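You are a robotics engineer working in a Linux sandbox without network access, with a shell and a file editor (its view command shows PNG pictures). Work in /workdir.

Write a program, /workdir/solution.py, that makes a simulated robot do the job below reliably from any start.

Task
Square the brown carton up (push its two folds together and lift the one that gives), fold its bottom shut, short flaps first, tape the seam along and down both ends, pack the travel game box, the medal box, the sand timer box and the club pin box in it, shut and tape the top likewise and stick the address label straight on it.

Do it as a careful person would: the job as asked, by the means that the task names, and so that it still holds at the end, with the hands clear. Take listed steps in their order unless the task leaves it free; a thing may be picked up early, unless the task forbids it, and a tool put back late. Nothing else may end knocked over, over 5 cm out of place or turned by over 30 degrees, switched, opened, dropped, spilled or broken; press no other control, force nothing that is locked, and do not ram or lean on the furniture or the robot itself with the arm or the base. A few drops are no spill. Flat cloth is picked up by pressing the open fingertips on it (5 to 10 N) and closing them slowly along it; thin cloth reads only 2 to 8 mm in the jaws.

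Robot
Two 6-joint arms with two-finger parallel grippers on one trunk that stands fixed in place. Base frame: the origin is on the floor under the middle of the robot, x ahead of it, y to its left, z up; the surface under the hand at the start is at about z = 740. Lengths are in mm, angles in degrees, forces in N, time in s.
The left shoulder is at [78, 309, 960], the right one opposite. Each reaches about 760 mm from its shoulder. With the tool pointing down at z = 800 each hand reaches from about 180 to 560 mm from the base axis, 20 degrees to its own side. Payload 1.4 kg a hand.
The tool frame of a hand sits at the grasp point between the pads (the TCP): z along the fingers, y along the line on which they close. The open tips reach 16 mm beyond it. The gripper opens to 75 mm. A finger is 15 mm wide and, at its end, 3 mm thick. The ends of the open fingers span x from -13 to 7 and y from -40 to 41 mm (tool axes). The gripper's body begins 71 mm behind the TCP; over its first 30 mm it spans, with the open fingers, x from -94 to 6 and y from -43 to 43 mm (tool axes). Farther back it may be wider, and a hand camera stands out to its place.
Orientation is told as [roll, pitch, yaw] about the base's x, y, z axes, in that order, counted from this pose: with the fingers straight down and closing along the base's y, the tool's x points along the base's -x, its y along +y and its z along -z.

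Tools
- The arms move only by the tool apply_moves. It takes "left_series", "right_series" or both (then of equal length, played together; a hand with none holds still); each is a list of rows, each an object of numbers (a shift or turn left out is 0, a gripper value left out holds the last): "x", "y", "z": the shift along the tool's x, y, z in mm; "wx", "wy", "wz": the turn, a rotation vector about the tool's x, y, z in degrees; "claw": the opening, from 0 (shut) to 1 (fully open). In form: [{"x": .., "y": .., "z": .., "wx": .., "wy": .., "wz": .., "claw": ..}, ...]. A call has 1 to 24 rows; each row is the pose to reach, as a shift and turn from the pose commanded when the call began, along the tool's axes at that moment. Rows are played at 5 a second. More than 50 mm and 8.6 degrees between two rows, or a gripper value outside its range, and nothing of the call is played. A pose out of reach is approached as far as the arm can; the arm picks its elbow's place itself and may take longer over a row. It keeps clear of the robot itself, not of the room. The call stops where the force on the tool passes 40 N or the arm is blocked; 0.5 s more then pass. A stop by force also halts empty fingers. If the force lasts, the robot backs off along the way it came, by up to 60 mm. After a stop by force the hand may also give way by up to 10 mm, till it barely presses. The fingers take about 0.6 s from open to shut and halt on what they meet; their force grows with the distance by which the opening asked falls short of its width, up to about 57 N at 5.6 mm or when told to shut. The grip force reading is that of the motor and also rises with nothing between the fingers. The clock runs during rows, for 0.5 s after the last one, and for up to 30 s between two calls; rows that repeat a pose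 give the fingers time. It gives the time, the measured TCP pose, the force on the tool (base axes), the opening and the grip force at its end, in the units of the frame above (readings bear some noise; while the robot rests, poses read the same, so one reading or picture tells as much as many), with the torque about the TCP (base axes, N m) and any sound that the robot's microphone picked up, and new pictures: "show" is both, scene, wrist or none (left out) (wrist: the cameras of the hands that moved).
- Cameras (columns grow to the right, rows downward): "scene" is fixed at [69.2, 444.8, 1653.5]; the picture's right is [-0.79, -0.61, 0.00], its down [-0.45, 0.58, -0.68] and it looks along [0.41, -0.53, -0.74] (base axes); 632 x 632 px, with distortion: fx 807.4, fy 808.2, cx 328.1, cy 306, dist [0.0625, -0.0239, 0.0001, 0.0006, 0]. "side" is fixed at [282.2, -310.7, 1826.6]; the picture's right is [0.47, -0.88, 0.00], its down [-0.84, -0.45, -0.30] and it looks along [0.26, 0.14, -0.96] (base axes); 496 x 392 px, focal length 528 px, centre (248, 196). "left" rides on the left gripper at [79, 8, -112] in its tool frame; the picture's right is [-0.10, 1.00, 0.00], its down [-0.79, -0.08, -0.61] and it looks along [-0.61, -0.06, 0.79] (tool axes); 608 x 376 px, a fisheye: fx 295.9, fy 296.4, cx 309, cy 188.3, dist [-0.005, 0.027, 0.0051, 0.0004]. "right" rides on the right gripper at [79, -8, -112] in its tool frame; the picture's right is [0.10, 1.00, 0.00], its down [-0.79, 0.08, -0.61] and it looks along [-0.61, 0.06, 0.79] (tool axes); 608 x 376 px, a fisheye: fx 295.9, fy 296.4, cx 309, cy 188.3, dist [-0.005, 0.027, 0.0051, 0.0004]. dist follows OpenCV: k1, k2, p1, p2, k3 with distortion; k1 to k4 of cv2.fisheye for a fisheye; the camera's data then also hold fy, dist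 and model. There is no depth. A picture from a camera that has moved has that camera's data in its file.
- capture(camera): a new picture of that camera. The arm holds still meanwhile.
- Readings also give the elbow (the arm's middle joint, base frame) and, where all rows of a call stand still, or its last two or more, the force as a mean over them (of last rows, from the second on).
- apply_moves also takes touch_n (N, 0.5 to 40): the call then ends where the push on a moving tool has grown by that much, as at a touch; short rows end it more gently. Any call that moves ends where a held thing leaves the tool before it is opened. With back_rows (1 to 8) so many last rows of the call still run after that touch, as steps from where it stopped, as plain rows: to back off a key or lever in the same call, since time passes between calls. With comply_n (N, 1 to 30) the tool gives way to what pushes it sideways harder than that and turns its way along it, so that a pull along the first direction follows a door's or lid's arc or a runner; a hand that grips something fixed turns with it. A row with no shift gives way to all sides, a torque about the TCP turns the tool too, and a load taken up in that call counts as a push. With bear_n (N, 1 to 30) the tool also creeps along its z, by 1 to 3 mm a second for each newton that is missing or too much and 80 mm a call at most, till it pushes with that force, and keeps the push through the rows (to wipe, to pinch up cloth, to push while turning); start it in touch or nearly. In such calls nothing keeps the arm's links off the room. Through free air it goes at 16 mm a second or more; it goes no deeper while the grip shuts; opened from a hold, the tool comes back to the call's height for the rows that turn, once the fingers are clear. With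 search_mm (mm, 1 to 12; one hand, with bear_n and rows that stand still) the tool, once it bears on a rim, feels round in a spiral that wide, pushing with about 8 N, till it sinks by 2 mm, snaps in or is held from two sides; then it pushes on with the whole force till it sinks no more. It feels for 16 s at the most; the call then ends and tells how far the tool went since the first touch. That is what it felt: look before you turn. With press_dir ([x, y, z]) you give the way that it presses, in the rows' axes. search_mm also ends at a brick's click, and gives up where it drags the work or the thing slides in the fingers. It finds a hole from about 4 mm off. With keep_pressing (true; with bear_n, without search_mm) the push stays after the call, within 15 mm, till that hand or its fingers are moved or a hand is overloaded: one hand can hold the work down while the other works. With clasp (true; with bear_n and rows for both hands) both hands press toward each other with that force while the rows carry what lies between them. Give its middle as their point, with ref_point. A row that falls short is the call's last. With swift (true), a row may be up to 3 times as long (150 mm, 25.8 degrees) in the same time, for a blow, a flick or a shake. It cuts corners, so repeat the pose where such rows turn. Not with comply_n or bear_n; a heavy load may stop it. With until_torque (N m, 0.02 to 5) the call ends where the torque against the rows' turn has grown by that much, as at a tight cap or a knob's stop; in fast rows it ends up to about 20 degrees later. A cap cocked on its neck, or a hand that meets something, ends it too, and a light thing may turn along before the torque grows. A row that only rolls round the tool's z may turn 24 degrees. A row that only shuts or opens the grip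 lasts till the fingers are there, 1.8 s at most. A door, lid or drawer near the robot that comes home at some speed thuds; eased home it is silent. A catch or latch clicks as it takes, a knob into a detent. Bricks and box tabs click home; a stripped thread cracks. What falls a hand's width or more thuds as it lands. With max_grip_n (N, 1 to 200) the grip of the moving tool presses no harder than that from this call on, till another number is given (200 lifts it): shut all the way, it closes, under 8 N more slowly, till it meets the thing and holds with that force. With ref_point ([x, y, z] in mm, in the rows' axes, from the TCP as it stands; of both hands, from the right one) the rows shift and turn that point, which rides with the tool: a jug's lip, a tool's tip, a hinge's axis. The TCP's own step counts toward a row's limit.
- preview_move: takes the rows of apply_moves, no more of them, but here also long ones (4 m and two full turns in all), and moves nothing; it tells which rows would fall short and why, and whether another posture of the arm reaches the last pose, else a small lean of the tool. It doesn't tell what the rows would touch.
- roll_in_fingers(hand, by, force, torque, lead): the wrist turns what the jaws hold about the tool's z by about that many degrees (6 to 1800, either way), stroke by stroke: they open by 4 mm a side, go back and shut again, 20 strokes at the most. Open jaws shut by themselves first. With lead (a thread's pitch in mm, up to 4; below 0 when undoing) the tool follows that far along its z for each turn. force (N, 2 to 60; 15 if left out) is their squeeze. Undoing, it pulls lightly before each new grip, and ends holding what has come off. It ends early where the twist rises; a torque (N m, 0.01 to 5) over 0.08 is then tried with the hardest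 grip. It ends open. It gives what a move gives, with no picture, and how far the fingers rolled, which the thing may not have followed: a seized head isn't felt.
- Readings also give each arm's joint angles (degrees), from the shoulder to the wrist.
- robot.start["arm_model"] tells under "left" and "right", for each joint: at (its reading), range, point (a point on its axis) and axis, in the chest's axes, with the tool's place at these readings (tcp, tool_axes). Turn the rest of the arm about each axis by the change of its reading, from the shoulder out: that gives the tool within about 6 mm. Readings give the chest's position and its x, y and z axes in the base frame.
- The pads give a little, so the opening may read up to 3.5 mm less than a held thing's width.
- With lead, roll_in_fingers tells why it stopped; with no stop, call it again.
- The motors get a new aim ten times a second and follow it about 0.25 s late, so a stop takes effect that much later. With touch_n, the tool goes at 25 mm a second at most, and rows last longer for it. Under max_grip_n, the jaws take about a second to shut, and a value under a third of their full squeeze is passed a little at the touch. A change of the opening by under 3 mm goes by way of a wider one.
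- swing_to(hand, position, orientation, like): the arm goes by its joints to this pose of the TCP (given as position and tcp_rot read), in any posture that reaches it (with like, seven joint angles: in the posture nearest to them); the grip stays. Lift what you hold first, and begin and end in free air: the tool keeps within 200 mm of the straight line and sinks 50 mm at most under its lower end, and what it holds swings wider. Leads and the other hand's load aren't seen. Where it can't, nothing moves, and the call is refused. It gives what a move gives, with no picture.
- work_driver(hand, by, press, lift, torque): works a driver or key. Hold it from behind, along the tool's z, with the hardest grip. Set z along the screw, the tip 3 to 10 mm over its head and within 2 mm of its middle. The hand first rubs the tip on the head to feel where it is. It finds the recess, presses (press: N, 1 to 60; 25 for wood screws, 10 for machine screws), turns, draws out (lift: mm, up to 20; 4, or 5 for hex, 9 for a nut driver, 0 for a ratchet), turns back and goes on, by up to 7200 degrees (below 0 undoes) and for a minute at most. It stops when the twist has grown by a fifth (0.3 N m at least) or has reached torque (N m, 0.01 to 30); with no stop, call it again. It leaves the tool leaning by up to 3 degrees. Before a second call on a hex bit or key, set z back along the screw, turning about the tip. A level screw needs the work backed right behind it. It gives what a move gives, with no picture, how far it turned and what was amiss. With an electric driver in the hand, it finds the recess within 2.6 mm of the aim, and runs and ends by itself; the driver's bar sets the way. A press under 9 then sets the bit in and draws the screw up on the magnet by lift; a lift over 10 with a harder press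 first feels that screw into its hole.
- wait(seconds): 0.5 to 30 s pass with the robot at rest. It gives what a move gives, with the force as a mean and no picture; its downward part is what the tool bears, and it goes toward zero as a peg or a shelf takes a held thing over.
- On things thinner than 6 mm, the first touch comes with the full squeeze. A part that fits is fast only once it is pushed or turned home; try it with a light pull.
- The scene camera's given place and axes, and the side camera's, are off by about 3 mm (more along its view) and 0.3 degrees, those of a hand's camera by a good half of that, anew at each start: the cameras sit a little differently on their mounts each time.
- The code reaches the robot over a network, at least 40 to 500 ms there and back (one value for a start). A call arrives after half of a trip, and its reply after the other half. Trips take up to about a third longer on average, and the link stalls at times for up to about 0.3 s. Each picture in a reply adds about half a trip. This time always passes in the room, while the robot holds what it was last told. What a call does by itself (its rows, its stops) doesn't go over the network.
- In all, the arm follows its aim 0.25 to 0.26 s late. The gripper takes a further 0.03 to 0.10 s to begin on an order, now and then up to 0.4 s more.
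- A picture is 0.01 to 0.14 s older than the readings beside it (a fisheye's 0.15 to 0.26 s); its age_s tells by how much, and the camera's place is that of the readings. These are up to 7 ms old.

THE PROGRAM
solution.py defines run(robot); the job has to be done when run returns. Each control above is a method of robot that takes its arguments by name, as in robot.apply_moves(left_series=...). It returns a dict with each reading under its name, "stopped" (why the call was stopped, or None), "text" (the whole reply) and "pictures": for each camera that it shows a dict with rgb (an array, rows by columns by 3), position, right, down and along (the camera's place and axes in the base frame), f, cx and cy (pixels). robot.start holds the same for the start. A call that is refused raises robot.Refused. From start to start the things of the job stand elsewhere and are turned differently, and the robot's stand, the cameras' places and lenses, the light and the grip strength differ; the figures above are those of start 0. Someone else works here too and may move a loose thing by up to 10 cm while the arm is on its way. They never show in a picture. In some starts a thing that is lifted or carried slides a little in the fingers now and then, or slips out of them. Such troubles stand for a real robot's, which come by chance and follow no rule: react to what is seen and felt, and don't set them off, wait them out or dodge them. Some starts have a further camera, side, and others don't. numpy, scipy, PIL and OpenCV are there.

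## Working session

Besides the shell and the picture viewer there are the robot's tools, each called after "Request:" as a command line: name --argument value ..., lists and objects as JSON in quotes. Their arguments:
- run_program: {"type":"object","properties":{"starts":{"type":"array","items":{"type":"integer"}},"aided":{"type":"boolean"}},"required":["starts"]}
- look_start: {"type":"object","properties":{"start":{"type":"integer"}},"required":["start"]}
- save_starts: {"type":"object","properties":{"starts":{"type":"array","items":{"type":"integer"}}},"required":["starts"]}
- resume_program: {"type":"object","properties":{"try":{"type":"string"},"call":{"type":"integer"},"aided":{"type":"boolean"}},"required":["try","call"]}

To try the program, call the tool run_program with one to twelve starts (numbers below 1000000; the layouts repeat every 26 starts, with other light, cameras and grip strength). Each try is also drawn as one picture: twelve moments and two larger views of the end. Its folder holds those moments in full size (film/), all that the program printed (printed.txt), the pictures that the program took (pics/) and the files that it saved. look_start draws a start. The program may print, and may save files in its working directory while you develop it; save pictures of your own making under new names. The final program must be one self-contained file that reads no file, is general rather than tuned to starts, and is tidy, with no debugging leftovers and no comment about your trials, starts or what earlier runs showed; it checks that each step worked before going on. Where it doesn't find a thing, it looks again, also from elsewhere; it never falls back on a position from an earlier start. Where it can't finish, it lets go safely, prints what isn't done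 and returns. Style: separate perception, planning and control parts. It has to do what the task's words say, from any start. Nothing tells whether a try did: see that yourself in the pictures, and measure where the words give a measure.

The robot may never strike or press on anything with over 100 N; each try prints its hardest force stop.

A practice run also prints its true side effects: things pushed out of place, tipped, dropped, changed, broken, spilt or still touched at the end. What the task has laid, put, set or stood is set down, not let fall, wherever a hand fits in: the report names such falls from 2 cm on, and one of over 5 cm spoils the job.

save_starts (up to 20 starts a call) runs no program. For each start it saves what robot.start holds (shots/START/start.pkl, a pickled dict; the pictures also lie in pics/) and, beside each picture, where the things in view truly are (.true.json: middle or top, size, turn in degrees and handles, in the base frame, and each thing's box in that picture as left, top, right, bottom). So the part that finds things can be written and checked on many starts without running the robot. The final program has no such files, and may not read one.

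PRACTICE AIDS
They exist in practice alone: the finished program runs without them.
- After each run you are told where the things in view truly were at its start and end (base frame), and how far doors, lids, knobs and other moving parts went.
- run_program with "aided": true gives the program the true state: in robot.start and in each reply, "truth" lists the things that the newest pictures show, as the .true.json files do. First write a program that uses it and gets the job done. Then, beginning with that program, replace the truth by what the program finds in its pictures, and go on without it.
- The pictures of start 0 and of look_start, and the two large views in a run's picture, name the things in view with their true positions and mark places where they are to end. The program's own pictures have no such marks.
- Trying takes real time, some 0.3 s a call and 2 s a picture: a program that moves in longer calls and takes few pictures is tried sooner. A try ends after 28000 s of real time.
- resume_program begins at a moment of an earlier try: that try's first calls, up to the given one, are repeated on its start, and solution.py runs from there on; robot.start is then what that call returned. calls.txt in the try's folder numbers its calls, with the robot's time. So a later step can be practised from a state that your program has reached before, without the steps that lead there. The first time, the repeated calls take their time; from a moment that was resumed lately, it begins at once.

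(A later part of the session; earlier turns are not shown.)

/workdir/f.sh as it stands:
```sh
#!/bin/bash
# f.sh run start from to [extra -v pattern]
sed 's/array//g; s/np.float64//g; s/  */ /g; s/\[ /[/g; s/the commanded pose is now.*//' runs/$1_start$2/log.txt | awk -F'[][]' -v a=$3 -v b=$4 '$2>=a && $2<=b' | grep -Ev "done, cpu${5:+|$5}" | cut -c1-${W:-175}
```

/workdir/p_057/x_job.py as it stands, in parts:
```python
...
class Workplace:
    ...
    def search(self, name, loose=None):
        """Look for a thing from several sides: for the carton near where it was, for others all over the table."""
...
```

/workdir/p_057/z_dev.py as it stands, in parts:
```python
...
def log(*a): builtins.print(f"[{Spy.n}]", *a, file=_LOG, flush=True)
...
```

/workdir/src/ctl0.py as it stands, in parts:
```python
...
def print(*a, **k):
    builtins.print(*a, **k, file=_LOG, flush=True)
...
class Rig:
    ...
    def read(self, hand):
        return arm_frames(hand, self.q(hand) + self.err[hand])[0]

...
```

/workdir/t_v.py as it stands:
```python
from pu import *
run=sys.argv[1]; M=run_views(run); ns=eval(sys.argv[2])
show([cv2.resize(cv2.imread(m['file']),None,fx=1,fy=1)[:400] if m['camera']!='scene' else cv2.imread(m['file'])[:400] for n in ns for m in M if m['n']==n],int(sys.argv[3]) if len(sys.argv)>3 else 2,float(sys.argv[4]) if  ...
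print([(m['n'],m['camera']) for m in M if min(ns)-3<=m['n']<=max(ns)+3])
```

```bash
cd /workdir; python3 t_v.py 057_start78 '[528,546,551]' 3 1; grep -c "" runs/057_start78/log.txt; for r in runs/05[4-7]_start*; do grep -A1 "snap" $r/log.txt | grep "tape (" | cut -c1-60 | sed "s|^|${r:5} |"; done | grep -v ", -62, "
```

```text
[(527, 'scene'), (528, 'left'), (534, 'right'), (543, 'scene'), (544, 'side'), (545, 'left'), (546, 'right'), (549, 'scene'), (550, 'left'), (551, 'right')]
379
055_start27 [768]    tape (126, -45, 52, (-5.5, -1)) [-2.1  3.   1.7] [-
056_start70 [444]    tape (101, 18, 0) [-16.4  -2.1   3.6] [-0.3 -0.9  1
056_start70 [517]    tape (-95, 12.5, 0, (1, -6)) [17.6 -8.2  5.2] [-0.1
056_start75 [897]    tape (-126, -30, 0, (4.9, 1)) [-0.  -3.7  0.6] [-3.
057_start78 [501]    tape (-95, 12.5, 0, (1, -6)) [22.  -9.3  8.2] [-0.3
057_start86 [837]    tape (-126, -30, 0, (4.9, 1)) [-2.2 -3.9 -1. ] [-3.
```

View /workdir/view/a.jpg

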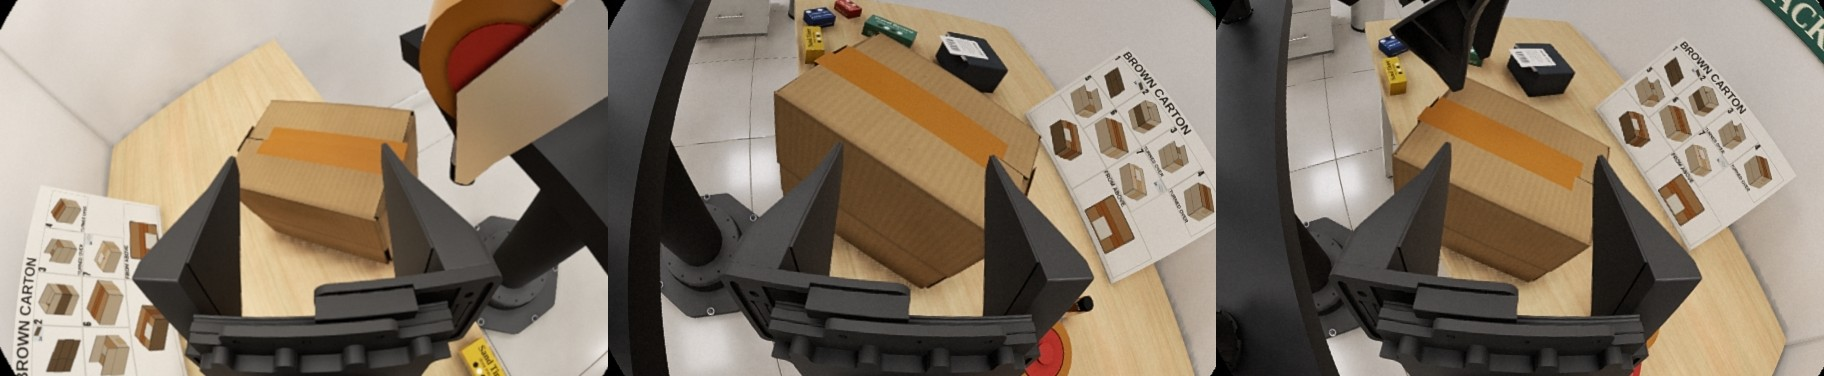

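```bash
cd /workdir; W=230 ./f.sh 057 86 745 815 "travel"; echo; W=200 ./f.sh 057 86 404 618 "locate|travel|learnt|held as|width|pick miss" | grep -v "truth \['" | head -60
```

```text
[745] fold 90 (([-2.7, -1.4, 0.4]), ([-0.1, 0.8, 0.2])) (([3.6, -1.4, 3.2]), ([-4.3, -1.8, 1.4]))
[747] [403.5 -205.5 792. ] -46.0 fbf90 ftf41 kbf90 ktf90 kw93 ltf95 lw87 rtf97 rw87
[754] locate 1.3 [398.8 -211.8 794. ] -47.6 support 0.93/256 tint 0.97 {'skew': 93, 'near': 51, 'right': 102, 'far': 42, 'left': 97}
[754] truth [403.5 -205.5 792. ] -46.0 ftf41 kbf90 ktf52 kw93 lbf90 ltf95 lw87 rtf97 rw87
[754] learnt [398.4 -212.1 794. ] -47.4 0.90 [42, 51]
[754] == 14 tape the top t=1096
[760] locate 1.3 [398.4 -212.1 794. ] -48.0 support 0.93/279 tint 0.97 {'skew': 93, 'near': 51, 'right': 102, 'far': 39, 'left': 96}
[760] truth [403.5 -205.5 792. ] -46.0 fbf90 ftf41 kbf90 ktf52 kw93 lbf90 ltf95 lw87 rtf97
[760] learnt [398.1 -212.2 794. ] -48.1 0.92 []
[767] TEXT ['stopped in row 2 (left hand): the arm was blocked (hand on something outside); 
[767] TROUBLE tape:2712 > servo:2129 > move:2119 > play:2077 > send:2100 stopped in row 2 (left hand): the arm was blocked (hand on something outside); 
[778] locate 1.3 [402.2 -215. 794. ] -47.7 support 0.92/315 tint 1.00 {'skew': 93, 'near': 51, 'right': 102, 'far': 50, 'left': 97}
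[778] truth [406.5 -208.5 792. ] -46.0 fbf90 ftf52 kbf90 ktf52 kw93 lbf90 ltf95 lw87 rbf90 rtf97 rw87
[778] learnt [401.3 -215.5 794. ] -47.5 0.90 [52, 102, 50, 98]
[784] locate 1.3 [401.3 -215.9 794. ] -47.8 support 0.93/296 tint 0.98 {'skew': 93, 'near': 52, 'right': 102, 'far': 50, 'left': 96}
[784] truth [406.5 -208.5 792. ] -46.0 fbf90 ftf52 kbf90 ktf52 kw93 ltf95 lw87 rbf90 rtf97 rw87
[784] learnt [401.2 -216.1 794. ] -47.9 0.92 []
[791] TEXT ['stopped in row 2 (left hand): the arm was blocked (hand on something outside); 
[791] TROUBLE tape:2712 > servo:2129 > move:2119 > play:2077 > send:2100 stopped in row 2 (left hand): the arm was blocked (hand on something outside); 
[802] locate 1.3 [402.4 -215.7 794. ] -47.4 support 0.88/304 tint 0.98 {'skew': 93, 'near': 51, 'right': 87, 'far': 50, 'left': 97}
[802] truth [407. -209. 792.] -46.0 fbf90 ftf52 kbf90 ktf53 kw93 ltf95 lw87 rbf90 rtf97 rw87
[802] learnt [401.8 -215.9 794. ] -47.4 0.89 [51, 87, 50, 98]
[808] locate 1.3 [402. -216.3 794. ] -47.5 support 0.92/294 tint 0.98 {'skew': 93, 'near': 52, 'right': 95, 'far': 50, 'left': 96}
[808] truth [407. -209. 792.] -46.0 fbf90 ftf52 kbf90 ktf53 kw93 ltf95 lw87 rbf90 rtf97 rw87
[808] learnt [402. -216.4 794. ] -47.6 0.90 []

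[404] truth [407.5 -168. 792. ] -94.0 fbf90 kbf90 ktf1 kw93 lbf95 ltf0 lw87 rbf94 rtf0 rw87
[409] truth [407.5 -168. 792. ] -94.0 ftf0 kbf90 ktf1 kw93 lbf95 ltf0 lw87 rtf0 rw87
[419] truth [402.5 -212.5 792. ] -45.0 ftf0 kbf90 ktf-1 kw93 lbf95 ltf0 lw87 rtf0 rw87
[419] packing left False 0 [340. 40. 757.]
[432] put miss [1.2 -1.3 1.8]
[437] packing right True 30 [423.4 -201. 770.3]
[453] truth [402.5 -212.5 792. ] -45.0 fbf90 ftf0 kbf90 ktf-1 kw93 ltf0 lw87 rtf0 rw87
[461] put miss [6.7 5.2 2.7]
[467] == 9 pack the medal box t=721
[467] packing left False 1 [360. 40. 753.]
[481] put miss [4.3 -1.9 3.1]
[486] packing right True 24 [417.8 -200.9 811.9]
[503] truth [402.5 -212.5 792. ] -45.0 fbf90 ftf0 kbf90 ktf-1 kw93 lbf90 ltf0 lw87 rtf0 rw87
[511] put miss [6.8 4.2 7.1]
[517] == 10 pack the sand timer box t=782
[517] packing left False 0 [300. 40. 757.]
[533] put miss [2.3 -2.4 0.5]
[538] packing right True 35 [376.3 -239.8 765.5]
[552] truth [402.5 -212.5 792. ] -45.0 fbf90 ftf0 ktf-1 kw93 ltf0 lw87 rbf90 rtf0 rw87
[561] put miss [6. 1.6 3.9]
[567] == 11 pack the club pin box t=844
[567] packing left False 0 [400. 0. 752.]
[578] held: turn 0 shift -8.0,4.0 support 0.98
[581] put miss [2.2 -1.1 3.2]
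[586] packing right True 27 [376.3 -240.4 799.7]
[603] truth [402.5 -212.5 792. ] -45.0 fbf90 ftf0 kbf90 ktf-1 kw93 ltf0 lw87 rtf0 rw87
[612] put miss [-0.5 -0.2 2.3]
[618] == 12 fold the short flaps of the top t=904
```

```bash
cd /workdir; W=200 ./f.sh 057 84 544 684 "travel|width"; sed -n 1,235p p/f_placing.py
```

```text
[544] locate 1.3 [433.7 -210.4 770.8] -47.2 support 0.80/54 tint 0.82 {}
[544] truth ['[426.0, -212.0, 764.0] 132.0']
[544] learnt [433.2 -211. 770.7] -47.2 0.83 []
[544] == 9 pack the medal box t=920
[544] packing left False 0 [360. 40. 753.]
[547] locate 1.3 [460.4 224.2 753. ] 121.0 support 0.82/33 tint 0.72 {}
[547] truth ['[466.0, 215.0, 753.0] -60.0']
[547] learnt [460.4 223.8 753. ] 120.6 0.80 []
[552] pick miss [0.4 1.2 -4. ]
[555] TEXT ['stopped in row 1 (left hand): the held thing left the tool; 
[566] locate 1.3 [408.8 -225.4 794. ] -47.1 support 0.91/326 tint 0.95 {'skew': 94, 'near': 0, 'right': 0, 'far': 0, 'left': -1}
[566] truth [404. -226. 792.] -48.0 fbf90 ftf0 kbf90 ktf0 kw92 lbf90 ltf0 lw88 rtf0
[566] learnt [406.4 -223.6 794. ] -47.2 0.82 [0, -1, 1, -2]
[572] search (([466.8, 212.1, 753. ]), 120.20427299959584, ([0., 0., 1.]), ([56., 50., 26.])) ['[465.0, 212.0, 753.0] -60.0']
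[572] packing left False 0 [360. 40. 753.]
[576] locate 1.3 [459. 220.8 753. ] 121.4 support 0.87/42 tint 0.83 {}
[576] truth ['[465.0, 212.0, 753.0] -60.0']
[576] learnt [458.8 220.4 753. ] 121.2 0.86 []
[581] pick miss [0.8 -0.4 -2.3]
[585] held as meant: 0.60
[585] held: turn 0 shift -4.0,12.0 support 0.98
[585] truth ['[365.0, 37.0, 797.0] -46.0'] seen (([361.9, 37. , 786.5]), ([4. , 0. , -11.4, 1. ]), ([0.1, -0.1, -0.3]))
[588] put miss [0.8 -0.9 5.6]
[593] locate 1.3 [359. 44.4 753. ] 135.0 support 0.76/28 tint 0.92 {}
[593] truth ['[362.0, 41.0, 753.0] -46.0']
[593] learnt [358.9 44. 753. ] 135.2 0.76 []
[593] packing right True 21 [424.9 -206.4 812.5]
[598] locate 1.3 [366.4 38.7 753. ] 134.7 support 0.99/45 tint 0.91 {}
[598] truth ['[362.0, 41.0, 753.0] -46.0']
[598] learnt [366.4 38.7 753. ] 134.7 0.99 []
[602] pick miss [0.4 -0.1 -1.1]
[609] locate 1.3 [409.2 -224.4 794. ] -47.5 support 0.83/113 tint 0.93 {'skew': 94}
[609] truth [404. -226. 792.] -48.0 fbf90 ftf0 kbf90 ktf0 kw92 ltf0 lw88 rtf0 rw88
[609] learnt [408.7 -223.5 794. ] -47.7 0.82 []
[610] held as meant: 1.00
[610] truth ['[396.0, -224.0, 953.0] 132.0'] seen (([403.7, -222.9, 952.9]), ([-0. , 0.1, 0.4, 1. ]), ([-0.1, -0.4, 0.1]))
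[617] put miss [10.2 3.6 8.1]
[623] locate 1.3 [421.1 -207.9 811.9] -40.5 support 0.67/28 tint 0.80 {}
[623] locate 1.0 [416.3 -208.1 811.9] -45.8 support 0.79/33 tint 0.80 {}
[623] truth ['[414.0, -210.0, 794.0] 132.0']
[623] learnt [421. -207.8 811.8] -40.5 0.66 []
[623] == 10 pack the sand timer box t=1036
[623] packing left False 0 [340. 40. 757.]
[626] locate 1.3 [366.6 160.6 757. ] 75.3 support 0.66/25 tint 0.88 {}
[626] locate 1.0 [364.4 165. 757. ] 75.7 support 0.70/25 tint 0.96 {}
[626] truth ['[372.0, 162.0, 757.0] 75.0']
[626] learnt [366.7 160.7 757. ] 75.3 0.69 []
[629] pick miss [0.3 -0.2 -0.8]
[633] held as meant: 0.56
[633] held: turn 0 shift -4.0,16.0 support 0.94
[633] truth ['[348.0, 42.0, 803.0] 59.0'] seen (([345.1, 43.7, 788.7]), ([5.8, 0.3, -14.8, 1. ]), ([0.5, -0.9, -0.3]))
[637] put miss [5.6 -4.6 10.1]
[642] locate 1.3 [335.6 41.3 757. ] 61.1 support 0.75/33 tint 0.74 {}
[642] truth ['[341.0, 41.0, 757.0] 59.0']
[642] learnt [335.6 41. 757. ] 61.5 0.65 []
[642] packing right True 34 [386.6 -243.7 765.5]
[646] locate 1.3 [344. 40. 757.] 59.2 support 0.98/51 tint 0.86 {}
[646] truth ['[341.0, 41.0, 757.0] 59.0']
[646] learnt [343.9 40. 757. ] 59.1 0.98 []
[649] pick miss [1.4 1.6 -1.7]
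[655] locate 1.3 [408.9 -224.1 794. ] -47.7 support 0.84/126 tint 0.95 {'skew': 93}
[655] truth [404. -226. 792.] -48.0 fbf90 ftf0 kbf90 ktf0 kw92 ltf0 lw88 rtf0 rw88
[655] learnt [409. -224. 794.] -47.7 0.82 []
[656] held as meant: 0.98
[656] truth ['[402.0, -225.0, 957.0] -48.0'] seen (([407.9, -223.1, 954.3]), ([0.7, 0.3, 0.8, 1. ]), ([0.3, -0. , 0.1]))
[663] put miss [4.3 2.7 0.8]
[669] locate 1.3 [395.5 -236.4 765.4] -52.2 support 0.63/0 tint 0.12 {}
[669] locate 1.0 [403.5 -265.5 765.3] -68.1 support 0.68/0 tint 0.09 {}
[669] truth ['[379.0, -250.0, 764.0] -46.0']
[669] TROUBLE <lambda>:2924 > pack:2807 > observe:2275 the sand timer box is not where it was
[678] locate 1.3 [411.6 -223.7 794. ] -47.7 support 0.89/333 tint 0.92 {'skew': 93, 'far': 76, 'near': 0, 'right': 0, 'left': -1}
[678] truth [406. -224.5 792. ] -48.0 fbf90 ftf0 kbf90 ktf0 kw92 lbf90 ltf0 lw88 rtf0
[678] learnt [411. -223.6 794. ] -47.6 0.88 [0, 0, 77, -2]
[684] search (([384.2, -223.1, 789.5]), 119.44296569831627, ([0., 0., 1.]), ([34., 34., 85.])) ['[379.0, -250.0, 764.0] -46.0']
[684] TROUBLE <lambda>:2924 > pack:2797 > packing:1819 > free_places:1723 > room_to_boxes:148 > _amin:47 zero-size to reduction operation minimum which has no identity
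# =============================================================================
# PLANNING: picking and placing
# =============================================================================
TAPING_GRASP = pose([-57, -17, -1], axes(mix(-Z, X, 30), y=-Y))
Grasps = namedtuple("Grasps", "T cost width")                   # poses of the tool in a thing's frame
Goals = namedtuple("Goals", "paths cost")                       # for each goal, a thing's poses on its way down
Transfer = namedtuple("Transfer", "hand grasp width path cost seize")      # the fingers close at seize, and then hold at grasp
ASKEW = sorted(itertools.product((0, -10, 10, -20, 20), repeat=2), key=lambda pair: abs(pair[0]) + 1.2 * abs(pair[1]))[:-4]


def grasps_of(thing):
    """From above, leaning about the line on which the fingers close; the gun by its handle, close to its weight."""
    if isinstance(thing, Gun):
        lean, flip = grid(range(20, 51, 5), (-1, 1))
        on_edge = abs(thing.rest[2, 2]) < 0.5
        R = thing.rest[:3, :3].T @ axes(mix(-Z, X, lean), y=np.multiply.outer(flip, Y))
        T = pose(vec(-50, -17, 0) + (8 if on_edge else -3) * thing.rest[2, :3], R)
        return Grasps(T, np.abs(lean - 28) / 5, np.full(len(T), Gun.HANDLE_HEIGHT if on_edge else Gun.HANDLE_WIDTH))
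    depths = sorted({16, np.clip(thing.size[2] - 8, 16, 26)})
    turn, lean, offset, depth = grid((0, 90, 180, 270), range(-55, 56, 5), range(-22, 23, 11), depths)
    width, length = thing.size[np.int32(turn % 180 == 0)], thing.size[np.int32(turn % 180 != 0)]
    ahead = np.clip(offset + 8 * sin(lean), 14 - length / 2, length / 2 - 14)
    tips = ahead[:, None] * level(turn) + (thing.size[2] / 2 - depth)[:, None] * Z
    T = reach(tips, axes(mix(-Z, level(turn), lean), y=level(turn + 90))).T
    cost = np.abs(lean) / 6 + np.abs(offset) * 14 / length + np.maximum(0, width - 53) * 2 + (depths[-1] - depth) * 0.6
    return Grasps(T[width < 62], cost[width < 62], width[width < 62])


def askew(T, twist, tilt):
    """Grasps with the hand turned about its fingertips. As the fingers close, they turn the thing to match."""
    R = turned(Z, twist) @ Rotation.from_rotvec(tilt * np.cross(T[:, :3, 1], Z), degrees=True).as_matrix() @ T[:, :3, :3]
    return reach(T[:, :3, 3] + T[:, :3, :3] @ TIP, R).T


def body(thing):
    """Balls that stand for a thing, in its own frame."""
    if isinstance(thing, Gun):
        return Gun.BALLS
    radius = max(thing.parts()[0].half[2], 8.0)
    x, y = grid(*[np.linspace(-h, h, int(h / 9) + 2) for h in thing.parts()[0].half[:2] - radius + 3])
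    return np.column_stack([x, y, 0 * x, 0 * x + radius])


def onto_table(places, cost):
    return Goals(np.stack([shifted(places, 45 * Z), places], 1), cost)


def transfer(thing, goals, boxes, hands=HANDS, grasps=None, needed=ROOM_NEEDED, turn=(0, 0)):
    """How one hand best takes a thing to one of the goals. A thing with no pose may lie anywhere."""
    grasps = grasps or grasps_of(thing)
    seizes = askew(grasps.T, *turn)
    lifts = [] if thing.T is None else [thing.T, shifted(thing.T, 45 * Z)]

    def plan(option):
        hand, width = option
        reachable = grasps.width == width
        for T in lifts:
            q = joint_angles(hand, T @ seizes)
            reachable &= joint_margin(q) > MARGIN_NEEDED
            if reachable.any():
                reachable[reachable] = room_of(hand, q[reachable], working_shape(hand, width + 8), boxes) > needed
        k, g = (index.astype(int) for index in grid(np.flatnonzero(reachable), range(len(goals.paths))))
        if not len(k):
            raise Trouble(f"the {hand} hand has no reach")
        stages = [(Aim(T @ grasps.T[k]), boxes) for T in np.swapaxes(goals.paths[g], 0, 1)[::-1]]
        stages += [(Aim(T @ seizes[k]), boxes) for T in lifts]
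        choice = choose(hand, stages, grasps.cost[k] + goals.cost[g], width + 8, needed=needed)
        k, g = k[choice.index], g[choice.index]
        return Transfer(hand, grasps.T[k], width, goals.paths[g], choice.cost, seizes[k])

    return cheapest(itertools.product(hands, set(grasps.width)), plan)[1]


def any_transfer(thing, goals, boxes, hands=HANDS):
    """A transfer; if the thing is hard to get at, one that takes it askew."""
    return cheapest(ASKEW, lambda turn: transfer(thing, goals, boxes, hands, turn=turn), enough=1)[1]


def free_places(thing, xs, ys, yaws, table, boxes, room):
    """Level poses at which a thing would lie on bare table, clear of some boxes; and how clear."""
    x, y, yaw = grid(xs, ys, yaws)
    T = pose(np.column_stack([x, y, 0 * x + TABLE + thing.rise]), turned(Z, yaw))
    balls = placed(T, body(thing))
    rim = balls[..., :3] + (balls[..., 3:] + 12) * unit(balls[..., :3] - T[:, None, :3, 3])
    T, balls = T[table.holds(rim)], balls[table.holds(rim)]
    clear = room_to_boxes(balls, [box for box in boxes if box is not TABLE_TOP])
    return T[clear > room], clear[clear > room]


def suited(places, hand, grasp, opening, boxes, count):
    """Of some places, those at which a hand can use a grasp with the most ease."""
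    q = joint_angles(hand, places @ grasp)
    margin = np.minimum(joint_margin(q), joint_margin(joint_angles(hand, shifted(places @ grasp, 70 * Z))))
    places, q, margin = (values[margin > MARGIN_NEEDED + 4] for values in (places, q, margin))
    if not len(places):
        raise Trouble("there is no free place in reach")
    room = room_of(hand, q, working_shape(hand, opening), [box for box in boxes if box is not TABLE_TOP])
    cost = np.maximum(0, 25 - margin) + 3 * np.maximum(0, ROOM_WANTED - room)
    best = np.argsort(cost)[:count]
    return places[best], cost[best]


def parking(item, table, boxes, keep_out):
    """A transfer that takes an item out of some zones, or else nearer to where both hands get at it."""
    def plan(zones):
        places, room = free_places(item, range(260, 680, 20), range(-60, 420, 20), range(0, 360, 30), table, boxes + zones, 16)
        away = norm(places[:, :2, 3] - [390, 130])
        cost = away / 15 + np.maximum(0, 32 - room) + np.maximum(0, places[:, 0, 3] - 560) / 5 + angle_between(places, item.T) / 60
        cost[(away > norm(item.centre[:2] - [390, 130]) - 50) & (not zones)] = np.inf
        best = np.argsort(cost)[:200 if zones else 2000:2 if zones else 13]
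        return any_transfer(item, onto_table(places[best], cost[best]), boxes)

    return cheapest([[box._replace(half=box.half - [8, 8, 0]) for box in keep_out], []], plan, enough=1)[1]


def turning_gun(gun, table, boxes, keep_out):
    """A transfer that lays the gun so that the right hand can take it for taping."""
    places, _ = free_places(gun, range(380, 620, 30), range(-720, -400, 25), range(10, 100, 8), table, boxes + keep_out, 20)
    places, cost = suited(places, "right", TAPING_GRASP, 50, boxes, 150)
    cost = cost + distance(places, gun.T) / 40 + angle_between(places, gun.T) / 10
    return any_transfer(gun, onto_table(places, cost), boxes, ["right"])


def righting(gun, table, boxes):
    """A transfer that sets a fallen gun down so far over that it settles on its next side."""
    flat, paths, costs = Gun.fallen(-Z, 0, 0, 0), [], []
    places, room = free_places(flat, range(360, 620, 30), range(-740, -400, 30), range(0, 360, 15), table, boxes, 25)
    places, room = places[np.argsort(-room)[:400]], np.sort(room)[::-1][:400]
    hub_side = np.sign(gun.rest[1, 2])
    for roll in (78, -78) if gun.rest[2, 2] < -0.5 else hub_side * vec(38, 50):
        R = rotation(roll * X)
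        tilted = gun.changed(T=pose(R=R) @ gun.rest)
        ends = shifted(places @ tilted.T, (tilted.rise - flat.rise) * Z)
        paths.append(np.stack([shifted(ends, 45 * places[:, :3, :3] @ R[:, 2] + 15 * Z), ends], 1))
        costs.append(np.maximum(0, 70 - room) / 5 + distance(places, gun.T) / 30 + angle_between(ends, gun.T) / 20)
    return any_transfer(gun, Goals(np.vstack(paths), np.concatenate(costs)), boxes, ["right"])


def homing(gun, home, boxes):
    """A transfer that lays the gun at its own place, or close to it."""
    x, y, yaw = grid(range(-20, 21, 10), range(-20, 21, 10), range(-18, 19, 6))
    places = home.T @ pose(np.column_stack([x, y, 0 * x]), turned(Z, yaw))
    return any_transfer(gun, onto_table(places, np.hypot(x, y) / 2 + np.abs(yaw)), boxes, ["right"])


# Where each item goes: what it lies on, and its place across the carton. All keep to the middle of its length,
# out of the short flaps' way.
SLOTS = {"travel game box": (None, 31.0), "medal box": ("travel game box", 34.0),
         "sand timer box": (None, -30.0), "club pin box": ("sand timer box", -30.0)}


def into_carton(item, carton, packed):
    """Goals in an item's slot. The hand comes down in the middle and swings the item out toward the long wall."""
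    below, across = SLOTS[item.name]
    aside = {name: apply(inv(carton.T), other.centre)[1] for name, other in packed.items()}
    if below in packed:
        across += np.clip(aside[below] - SLOTS[below][1], -12, 12)
    floor = max([TABLE + 2 * BOARD] + [other.centre[2] + other.rise for name, other in packed.items()
                                       if abs(aside[name] - across) < (other.size[1] + item.size[1]) / 2 - 6])
    along, inset, tilt = grid((0, 4, 8), (0, 3, 6), (0, 5, 10, 14))
    side, rise = np.sign(across), floor + item.size[2] / 2 + item.size[1] / 2 * sin(tilt)
    over = carton.lid + FLAP + 12 - floor
    path = []
    for up, share, ease in ((over, 0, 8), (0.7 * over, 0, 0), (0.43 * over, 0.45, 0), (0.19 * over, 0.9, 0), (0, 1, 0)):
        p = lid_point(carton, along, (across - side * inset) * share) * [1, 1, 0] + np.multiply.outer(rise + up, Z)
        path.append(pose(p, carton.T[:3, :3] @ turned(X, side * tilt * share + ease)))
    return Goals(np.stack(path, 1), along / 2 + 2.2 * inset + tilt / 2)


def packing(item, carton, packed, table, boxes):
    """The transfer that packs an item, or else one that lays it where a hand can take it for that; and which it is."""
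    goals, grasps = into_carton(item, carton, packed), grasps_of(item)
    grasps = Grasps(*(field[grasps.width == item.size[1]] for field in grasps))
    about = boxes + carton.boxes()
    ideal = transfer(item.changed(T=None), goals, about, grasps=grasps, needed=0)
    try:
        direct = transfer(item, goals, about, grasps=grasps, needed=0)
        if direct.cost < ideal.cost + 14:
            return direct, True
    except Trouble:
        pass
    places, _ = free_places(item, range(240, 560, 20), range(-420, 200, 20), range(0, 360, 15), table, about, 25)
    places, cost = suited(places[places[:, 1, 3] > min(item.centre[1], 0) - 120], ideal.hand, ideal.grasp, 75, about, 120)
    return any_transfer(item, onto_table(places, cost), about), False


class Labelling:
    """The left hand takes the label by its free end and lays it on the near flap; the right one presses it on."""

    BITE, OPENING, ACROSS = 16.0, 22.0, -40.0

    def __init__(self, label, carton, boxes):
        options = grid(range(-40, 41, 10), range(15, 36, 5), (-1, 1))
        about = boxes + carton.boxes()
        stages = [(self.take(label.T, back, options), about) for back in (0, 45)]
        stages += [(self.take(shifted(label.T, 60 * Z), 30, options), about), (self.lay(carton, 8, style=options), about)]
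        choice = choose("left", stages, np.abs(options[0]) / 2 + np.abs(options[1] - 20), self.OPENING, needed=2)
        self.style = [option[choice.index] for option in options]
        self.straight_grasp = self.take(pose(), steeper=-self.style[1]).T      # lifted, the label lies along the fingers
        R = ORIENTATIONS[slant(ORIENTATIONS, -Z) < 51]
        stages = [(self.press(carton, along, 0, up, R=R), about) for along, up in ((30, 0), (30, 40))]
        self.R = R[choose("right", stages, np.abs(slant(R, -Z) - 20) / 3, other_arm=choice.arm[3:]).index]

    def take(self, T, back=0.0, style=None, steeper=0.0):
        """The aim at which the fingers have the free end of a label at T between them, or are back from there."""
        swing, pitch, flip = style or self.style
        R = axes(mix(level(swing), -Z, pitch), y=np.multiply.outer(flip, Z))
        R = T[:3, :3] @ rotation(steeper * Y) @ R
        return reach(apply(T, [self.BITE - Label.HALF[0] - back, 0, 0]), R)

    def goal(self, carton):
        return pose(lid_point(carton, 0, self.ACROSS), carton.T[:3, :3])

    def lay(self, carton, up, back=0.0, style=None):
        return self.take(shifted(self.goal(carton), up * Z), back, style, steeper=15)

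    def press(self, carton, along, across, up=0.0, force=0.0, R=None):
        return touch(apply(self.goal(carton), [along, across, up]), self.R if R is None else R, -Z, force)


# =============================================================================
# PLANNING: where to work
# =============================================================================
def zone(carton, left, right, near, far, height=200.0):
    """A box on the table that reaches this far from the carton's middle."""
    middle = pose([(right - left) / 2, (far - near) / 2, 0])
    return Box(on_table(*carton.centre[:2], TABLE, carton.yaw) @ middle, vec((left + right) / 2, (near + far) / 2, height))


def room_between(zones, boxes):
    """How far some zones are from the things that stand on the table."""
    x, y = grid(np.linspace(-1, 1, 17), np.linspace(-1, 1, 13))
    points = np.vstack([apply(T, np.column_stack([x, y, 0 * x]) * half + 15 * Z) for T, half, _ in zones])
    return room_to_boxes(np.column_stack([points, 0 * points[:, 0]]), [box for box in boxes if box is not TABLE_TOP])
```

```bash
cd /workdir; W=190 ./f.sh 057 84 26 129 "travel|width|locate|^.26. [a-z ]* \(\("; sed -n 19,62p p/c_perception.py; for r in runs/05[5-7]_start*; do echo -n "${r:5} rise: "; grep -h " rise" $r/log.txt | head -1 | sed 's/np.float64//g' | cut -c1-45; done
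```

```text
[26] edge 300.0 walls [850, 840, 840, 840, 785, 780, 780, 775, 765, 765, 785] [0.5 -0.2 4.4 -0.1 0. -0. -2.1 1.8 -0.5 1.7 -2.8 0.1] [0.1 0.1 -4.8 -0.1 0.1 0. 0.4 -0.6 0.3 -1.9 -0.3 -3.7]
[26] == 1 square the carton up t=52
[29] truth ['[531.0, 16.0, 757.0] -95.0']
[29] learnt [533.8 18.1 757. ] 85.5 0.96 []
[31] pick miss [0.3 -1.1 2.2]
[37] held as meant: 0.63
[37] held: turn 4 shift 0.0,-4.0 support 0.85
[37] truth ['[353.0, 297.0, 794.0] -119.0'] seen (([355.9, 293.1, 798.4]), ([-1.3, 0.4, 4.8, 1. ]), ([0. , -4.1, -0.1]))
[42] put miss [2.5 5.6 -2.5]
[47] truth ['[357.0, 303.0, 757.0] -120.0']
[47] learnt [359.5 301.2 757. ] 60.2 1.00 []
[52] truth ['[450.0, 52.0, 753.0] -78.0']
[52] learnt [443.3 55.6 753. ] 101.8 0.76 []
[57] pick miss [0.1 0.7 0.1]
[60] TEXT ['stopped in row 3 (left hand): the held thing left the tool; 
[71] truth [445. -252. 746.5] -101.0 fbf0 ftf0 kbf0 kw178 lbf0 ltf0 lw2 rbf0 rtf0 rw2
[71] learnt [449.9 -252.5 746.1] -100.4 0.88 [3]
[77] search (([451.4, 50. , 753. ]), 103.59459050278546, ([0., 0., 1.]), ([56., 50., 26.])) ['[449.0, 52.0, 753.0] -78.0']
[77] place (([405., -220.]), -50) (([405., -175.]), -95) (([449.9, -252.5]), -100) (([449.9, -252.5]), -100)
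[81] truth ['[449.0, 52.0, 753.0] -78.0']
[81] learnt [443.3 53.5 753. ] 102.3 0.80 []
[85] pick miss [1.2 -0.9 2.9]
[89] held as meant: 1.00
[89] truth ['[465.0, 219.0, 802.0] -60.0'] seen (([457.6, 223.7, 795.7]), ([0.7, -0. , -1.9, 1. ]), ([0.3, 0.2, -0.1]))
[94] put miss [4.5 0.1 7.9]
[99] truth ['[466.0, 215.0, 753.0] -60.0']
[99] learnt [460.7 221.3 753. ] 120.5 0.88 []
[104] truth [445. -252. 746.5] -101.0 fbf0 ftf0 kbf0 ktf0 kw178 lbf0 ltf0 lw2 rbf0 rtf0 rw2
[104] learnt [450.5 -249.5 746.1] -100.5 0.84 []
[108] rise [(-8.5), (-2.2)] {'right': ((15.0), (-1.0)), 'left': ((5.0), (-1.0))}
[117] square 0 (([1. , 1.8, -0.2]), ([-2.4, -9.2, -2.2])) (([-2.3, -4.5, 2.9]), ([1.4, 9.7, -3.6]))
[118] backed (([1.1, -5.4, 2.2]), ([-0.2, -0.7, -2.5])) (([0.3, 6.6, -4.6]), ([1.1, 0.9, -8.8]))
[120] over [-0.1 6.2 -13.4] [1.6 0.8 -8.3]
[129] truth [460.5 -187. 818.5] -101.0 fbf0 kbf0 ktf0 kw88 lbf0 ltf0 lw92 rbf0 rtf0 rw92
[129] learnt [463.8 -189. 818.5] -100.4 0.87 [92]
[129] == 2 stand it bottom up t=259
class Calibration:
    """The errors of the cameras and the arms as far as they are known, and how firmly they are known.

    Each camera is off its mount by a shift and a turn. Each joint is off its reading by an angle that varies slowly
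    with that reading.
    """

    PARTS = {"left": slice(0, 24), "right": slice(24, 48), "scene": slice(48, 54), "side": slice(54, 60)}
    MIDDLE, JOINT_SPREAD = vec(0, 0, 100, 40, 90, 0), vec(1, 1, 1, 2, 2, 3)
    HAND_SPREAD = vec(1.5, 1.5, 3, 0.17, 0.17, 0.17, *JOINT_SPREAD, *[0.55] * 12)
    FIXED_SPREAD = vec(3, 3, 5, 0.3, 0.3, 0.3)

    def __init__(self):
        self.firmness = np.diag(np.concatenate([self.HAND_SPREAD] * 2 + [self.FIXED_SPREAD] * 2) ** -2)
        self.errors = np.zeros(len(self.firmness))
        self.accepted = self.errors.copy(), self.firmness

    def of(self, camera):
        return self.errors[self.PARTS[camera]]

    def basis(self, q):
        return np.hstack([np.eye(6), np.diag(sin(q - self.MIDDLE)), np.diag(1 - cos(q - self.MIDDLE))])

    def joints(self, hand, q):
        """How far the joints of an arm are off these readings."""
        return self.basis(q) @ self.of(hand)[6:]

    def accept(self):
        self.accepted = self.errors.copy(), self.firmness

    def revert(self):
        self.errors, self.firmness = self.accepted[0].copy(), self.accepted[1]

    def touched(self, hand, q, point, height):
        """Learn from a point of the tool that is known to be at this height."""
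        posture, slope = Posture(hand, q + self.joints(hand, q)), 0 * self.errors
        slope[self.PARTS[hand]][6:] = np.radians(posture.levers(point)[:, 2]) @ self.basis(q)
        self.firmness = self.firmness + 2 * np.outer(slope, slope)
        self.errors += np.linalg.solve(self.firmness, 2 * slope * (height - apply(posture.tool, point)[2]))
        self.accept()


class View:
    """One picture, with its camera and the robot's state when it was taken."""
055_start27 rise: [51]    rise [(-0.3), (-2.4)] {'right': ((0.0
055_start28 rise: [101]    rise [(-4.1), (-0.7)] {'right': ((25
055_start32 rise: [88]    rise [(-6.6), (-3.0)] {'right': ((15.
055_start42 rise: [69]    rise [(-5.7), (-1.7)] {'right': ((5.0
056_start52 rise: 056_start62 rise: [105]    rise [(-2.3), (-1.8)] {'right': ((20
056_start70 rise: [124]    rise [(-2.7), (-4.8)] {'right': ((15
056_start75 rise: [118]    rise [(-6.3), (-3.4)] {'right': ((25
057_start78 rise: [105]    rise [(-2.7), (-3.2)] {'right': ((25
057_start84 rise: [108]    rise [(-8.5), (-2.2)] {'right': ((15
057_start86 rise: [66]    rise [(-0.9), (-2.2)] {'right': ((10.
057_start99 rise: 
```

```bash
cd /workdir; cat > t_h2.py <<'EOF'
import re,glob,numpy as np
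np.set_printoptions(precision=0,suppress=True)
for r in sorted(glob.glob('runs/05[5-7]_start*')):
    L=open(r+'/log.txt').read().replace('array','').split('\n'); out=[]
    for i,l in enumerate(L):
        m=re.search(r"truth \['\[(.*?)\] \S+'\] seen \(\(\[(.*?)\]\), \(\[(.*?)\]",l)
        if m:
            t,s,d=[np.array([float(x) for x in g.split(',')]) for g in m.groups()]
            if t[1]>-400 and t[2]<1000 and abs(t[2]-815)>8: out.append(f"{l[1:l.index(']')]}:{'L' if t[2]<850 else 'R'}{(s-t)[0]:.0f},{(s-t)[1]:.0f},{(s-t)[2]:.0f}"+(f"(s{d[0]:.0f},{d[2]:.0f})" if np.abs(d[:3]).max()>4 else ''))
    print(r[5:],' '.join(out))
EOF
python3 t_h2.py
```

```text
055_start27 34:L4,-0,-1 427:L6,-1,2 451:R6,0,0 473:L5,-2,-0 498:R4,2,0 522:L4,-3,0 546:R5,1,-4 573:R6,1,-4
055_start28 61:L3,2,-4 83:L6,-1,2
055_start32 34:L-3,-4,-23(s-0,-25) 72:L-6,7,-12(s6,-8)
055_start42 36:L-1,5,-5(s5,-10) 55:L0,3,0 446:L-7,2,-0 470:R-12,-2,0 492:L-8,2,-3 517:R-13,-0,-0 539:L-6,0,-2 563:R-12,-3,-1 594:R-11,-3,-1
056_start52 
056_start62 37:L7,-2,0 55:L6,-1,2 76:L5,-1,1 700:L5,-1,1 726:R5,-2,-1 752:L3,-2,1 777:R5,-2,-0 802:L5,-0,-16(s-4,-20) 826:R5,-2,-3 853:R4,-2,-1
056_start70 35:L-2,-0,3 55:L-8,3,-4 76:L-9,6,-1 94:L-6,1,-0 676:L-5,3,2 701:R-1,3,-1 725:L-6,5,1 751:R0,2,-1(s-5,-11) 775:L-5,1,4 799:R1,2,-2 825:L-6,0,-0 849:R1,2,-4
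056_start75 38:L-8,6,-5(s9,-8) 57:L-9,8,-3 74:L-11,10,-5(s5,-4) 511:L-8,6,-1 538:R0,5,-3 562:L-7,4,2 586:R-3,8,9(s-0,12) 610:L-5,8,-5(s4,-8) 671:R-3,9,-4 695:L-7,6,-0 720:R-3,8,3
057_start78 37:L-2,6,7 58:L0,1,1 88:L-1,3,-1
057_start84 37:L3,-4,4(s-1,5) 89:L-7,5,-6 504:L-2,3,-9(s7,-15) 530:R6,2,-1 585:L-3,0,-10(s4,-11) 610:R8,1,-0 633:L-3,2,-14(s6,-15) 656:R6,2,-3
057_start86 36:L14,-6,-0 429:L2,-4,-2 454:R-5,-7,1 477:L5,-6,-3 504:R-6,-6,0 528:L1,-3,0 553:R-3,-8,-2 578:L4,-7,-3(s8,-4) 604:R-7,-7,2
057_start99 
```

```bash
cd /workdir; sed -n 758,769p runs/057_start86/calls.txt | cut -c1-250; W=230 ./f.sh 057 86 808 825 "travel|locate"; grep -h " hold " runs/05[4-7]_start*/log.txt | cut -c1-70; grep -h "blocked" runs/05[0-7]_start*/log.txt | grep TROUBLE | cut -c1-120; python3 t_v.py 057_start86 '[758,759,760,775]' 4 0.8
```

```text
758 1104.3 s capture
759 1104.4 s capture
760 1104.5 s capture
761 1105.8 s apply_moves
762 1106.6 s apply_moves
763 1107.7 s apply_moves
764 1108.8 s apply_moves
765 1109.8 s apply_moves
766 1110.7 s apply_moves
767 1112.2 s apply_moves
768 1113.1 s apply_moves
769 1114.5 s apply_moves
[808] truth [407. -209. 792.] -46.0 fbf90 ftf52 kbf90 ktf53 kw93 ltf95 lw87 rbf90 rtf97 rw87
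[808] learnt [402. -216.4 794. ] -47.6 0.90 []
[816] hold [0.7 -0.7 2.4] [1. -1.4 -12.5]
[819] truth [407. -209. 792.] -46.0 fbf90 ftf89 kbf90 ktf90 kw93 lbf90 ltf95 lw87 rbf90 rtf97 rw87
[822] truth []
[825] pick miss [0.9 1. -5.1]
[509]    hold [-1.5 -0.9  2.2] [ -1.7   2.  -10.1]
[445]    hold [ 0.1 -0.6  2.7] [ -0.5   0.7 -11.7]
[275]    hold [ 1.  -0.7  1.9] [  0.2  -0.1 -10.8]
[732]    hold [ 0.3 -0.6  3.5] [  0.   -0.1 -11. ]
[325]    hold [ 1.2 -1.4  2.8] [ -0.1   0.3 -10.6]
[309]    hold [ 1.8 -2.1  2.8] [  0.7  -0.6 -11.1]
[343]    hold [ 2.8 -1.6  2. ] [  1.2  -1.2 -12.3]
[292]    hold [ 0.6 -0.6  2.9] [  0.1  -0.2 -11. ]
[779]    hold [ 2.6 -0.6  5.8] [  0.5  -0.3 -11.1]
[538]    hold [ 1.7 -0.1  2. ] [ -0.2   0.8 -10.5]
[1017]    hold [ 0.8 -0.6  2.8] [  0.5  -0.5 -11.7]
[381]    hold [ 0.8 -0.2  0.2] [ -0.1   1.  -10.1]
[411]    hold [0.8 0.8 0.7] [-0.4  1.3 -9.9]
[495]    hold [1.9 0.4 1.3] [  2.1  -1.7 -12.5]
[1049]    hold [0.2 0.3 4.1] [  0.2  -0.1 -11.6]
[367]    hold [2.1 1.4 2.4] [  0.7  -0.1 -11.6]
[876]    hold [1.3 0.5 3.4] [  0.4   0.1 -11. ]
[927] TROUBLE tape:2695 the tape does not hold the lid from end to end
[960]    hold [2.1 2.1 4.9] [  3.1  -3.  -14.4]
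[479]    hold [ 2.6 -2.4  3.9] [  1.1  -0.7 -11.4]
[528] TROUBLE tape:2725 the tape does not hold the lid from end to end
[559]    hold [ 2.4 -0.5  4.4] [  2.9  -2.7 -13.6]
[585]    hold [2.5 0.4 3.6] [  1.8  -1.3 -12. ]
[624]    hold [ 3.7 -2.8  3.9] [  3.3  -3.3 -13.9]
[650]    hold [ 5.2 -3.3  3.6] [  3.7  -3.8 -14.4]
[358]    hold [ 3.3 -2.   3. ] [  0.6  -0.4 -11.2]
[282]    hold [-1.6 -0.6 -0.1] [  0.2  -0.8 -12. ]
[816]    hold [ 0.7 -0.7  2.4] [  1.   -1.4 -12.5]
[379] TROUBLE tape:2458 > servo:1948 > move:1940 > play:1905 > send:1923 stopped in row 2 (left hand): the arm was block
[474] TROUBLE tape:2467 > lay_tape:2502 > move:1940 > play:1905 > send:1923 stopped in row 9 (left hand): the arm was bl
[767] TROUBLE tape:2712 > servo:2129 > move:2119 > play:2077 > send:2100 stopped in row 2 (left hand): the arm was block
[791] TROUBLE tape:2712 > servo:2129 > move:2119 > play:2077 > send:2100 stopped in row 2 (left hand): the arm was block
[(758, 'scene'), (759, 'left'), (760, 'right'), (775, 'scene'), (776, 'side'), (777, 'left'), (778, 'right')]
```

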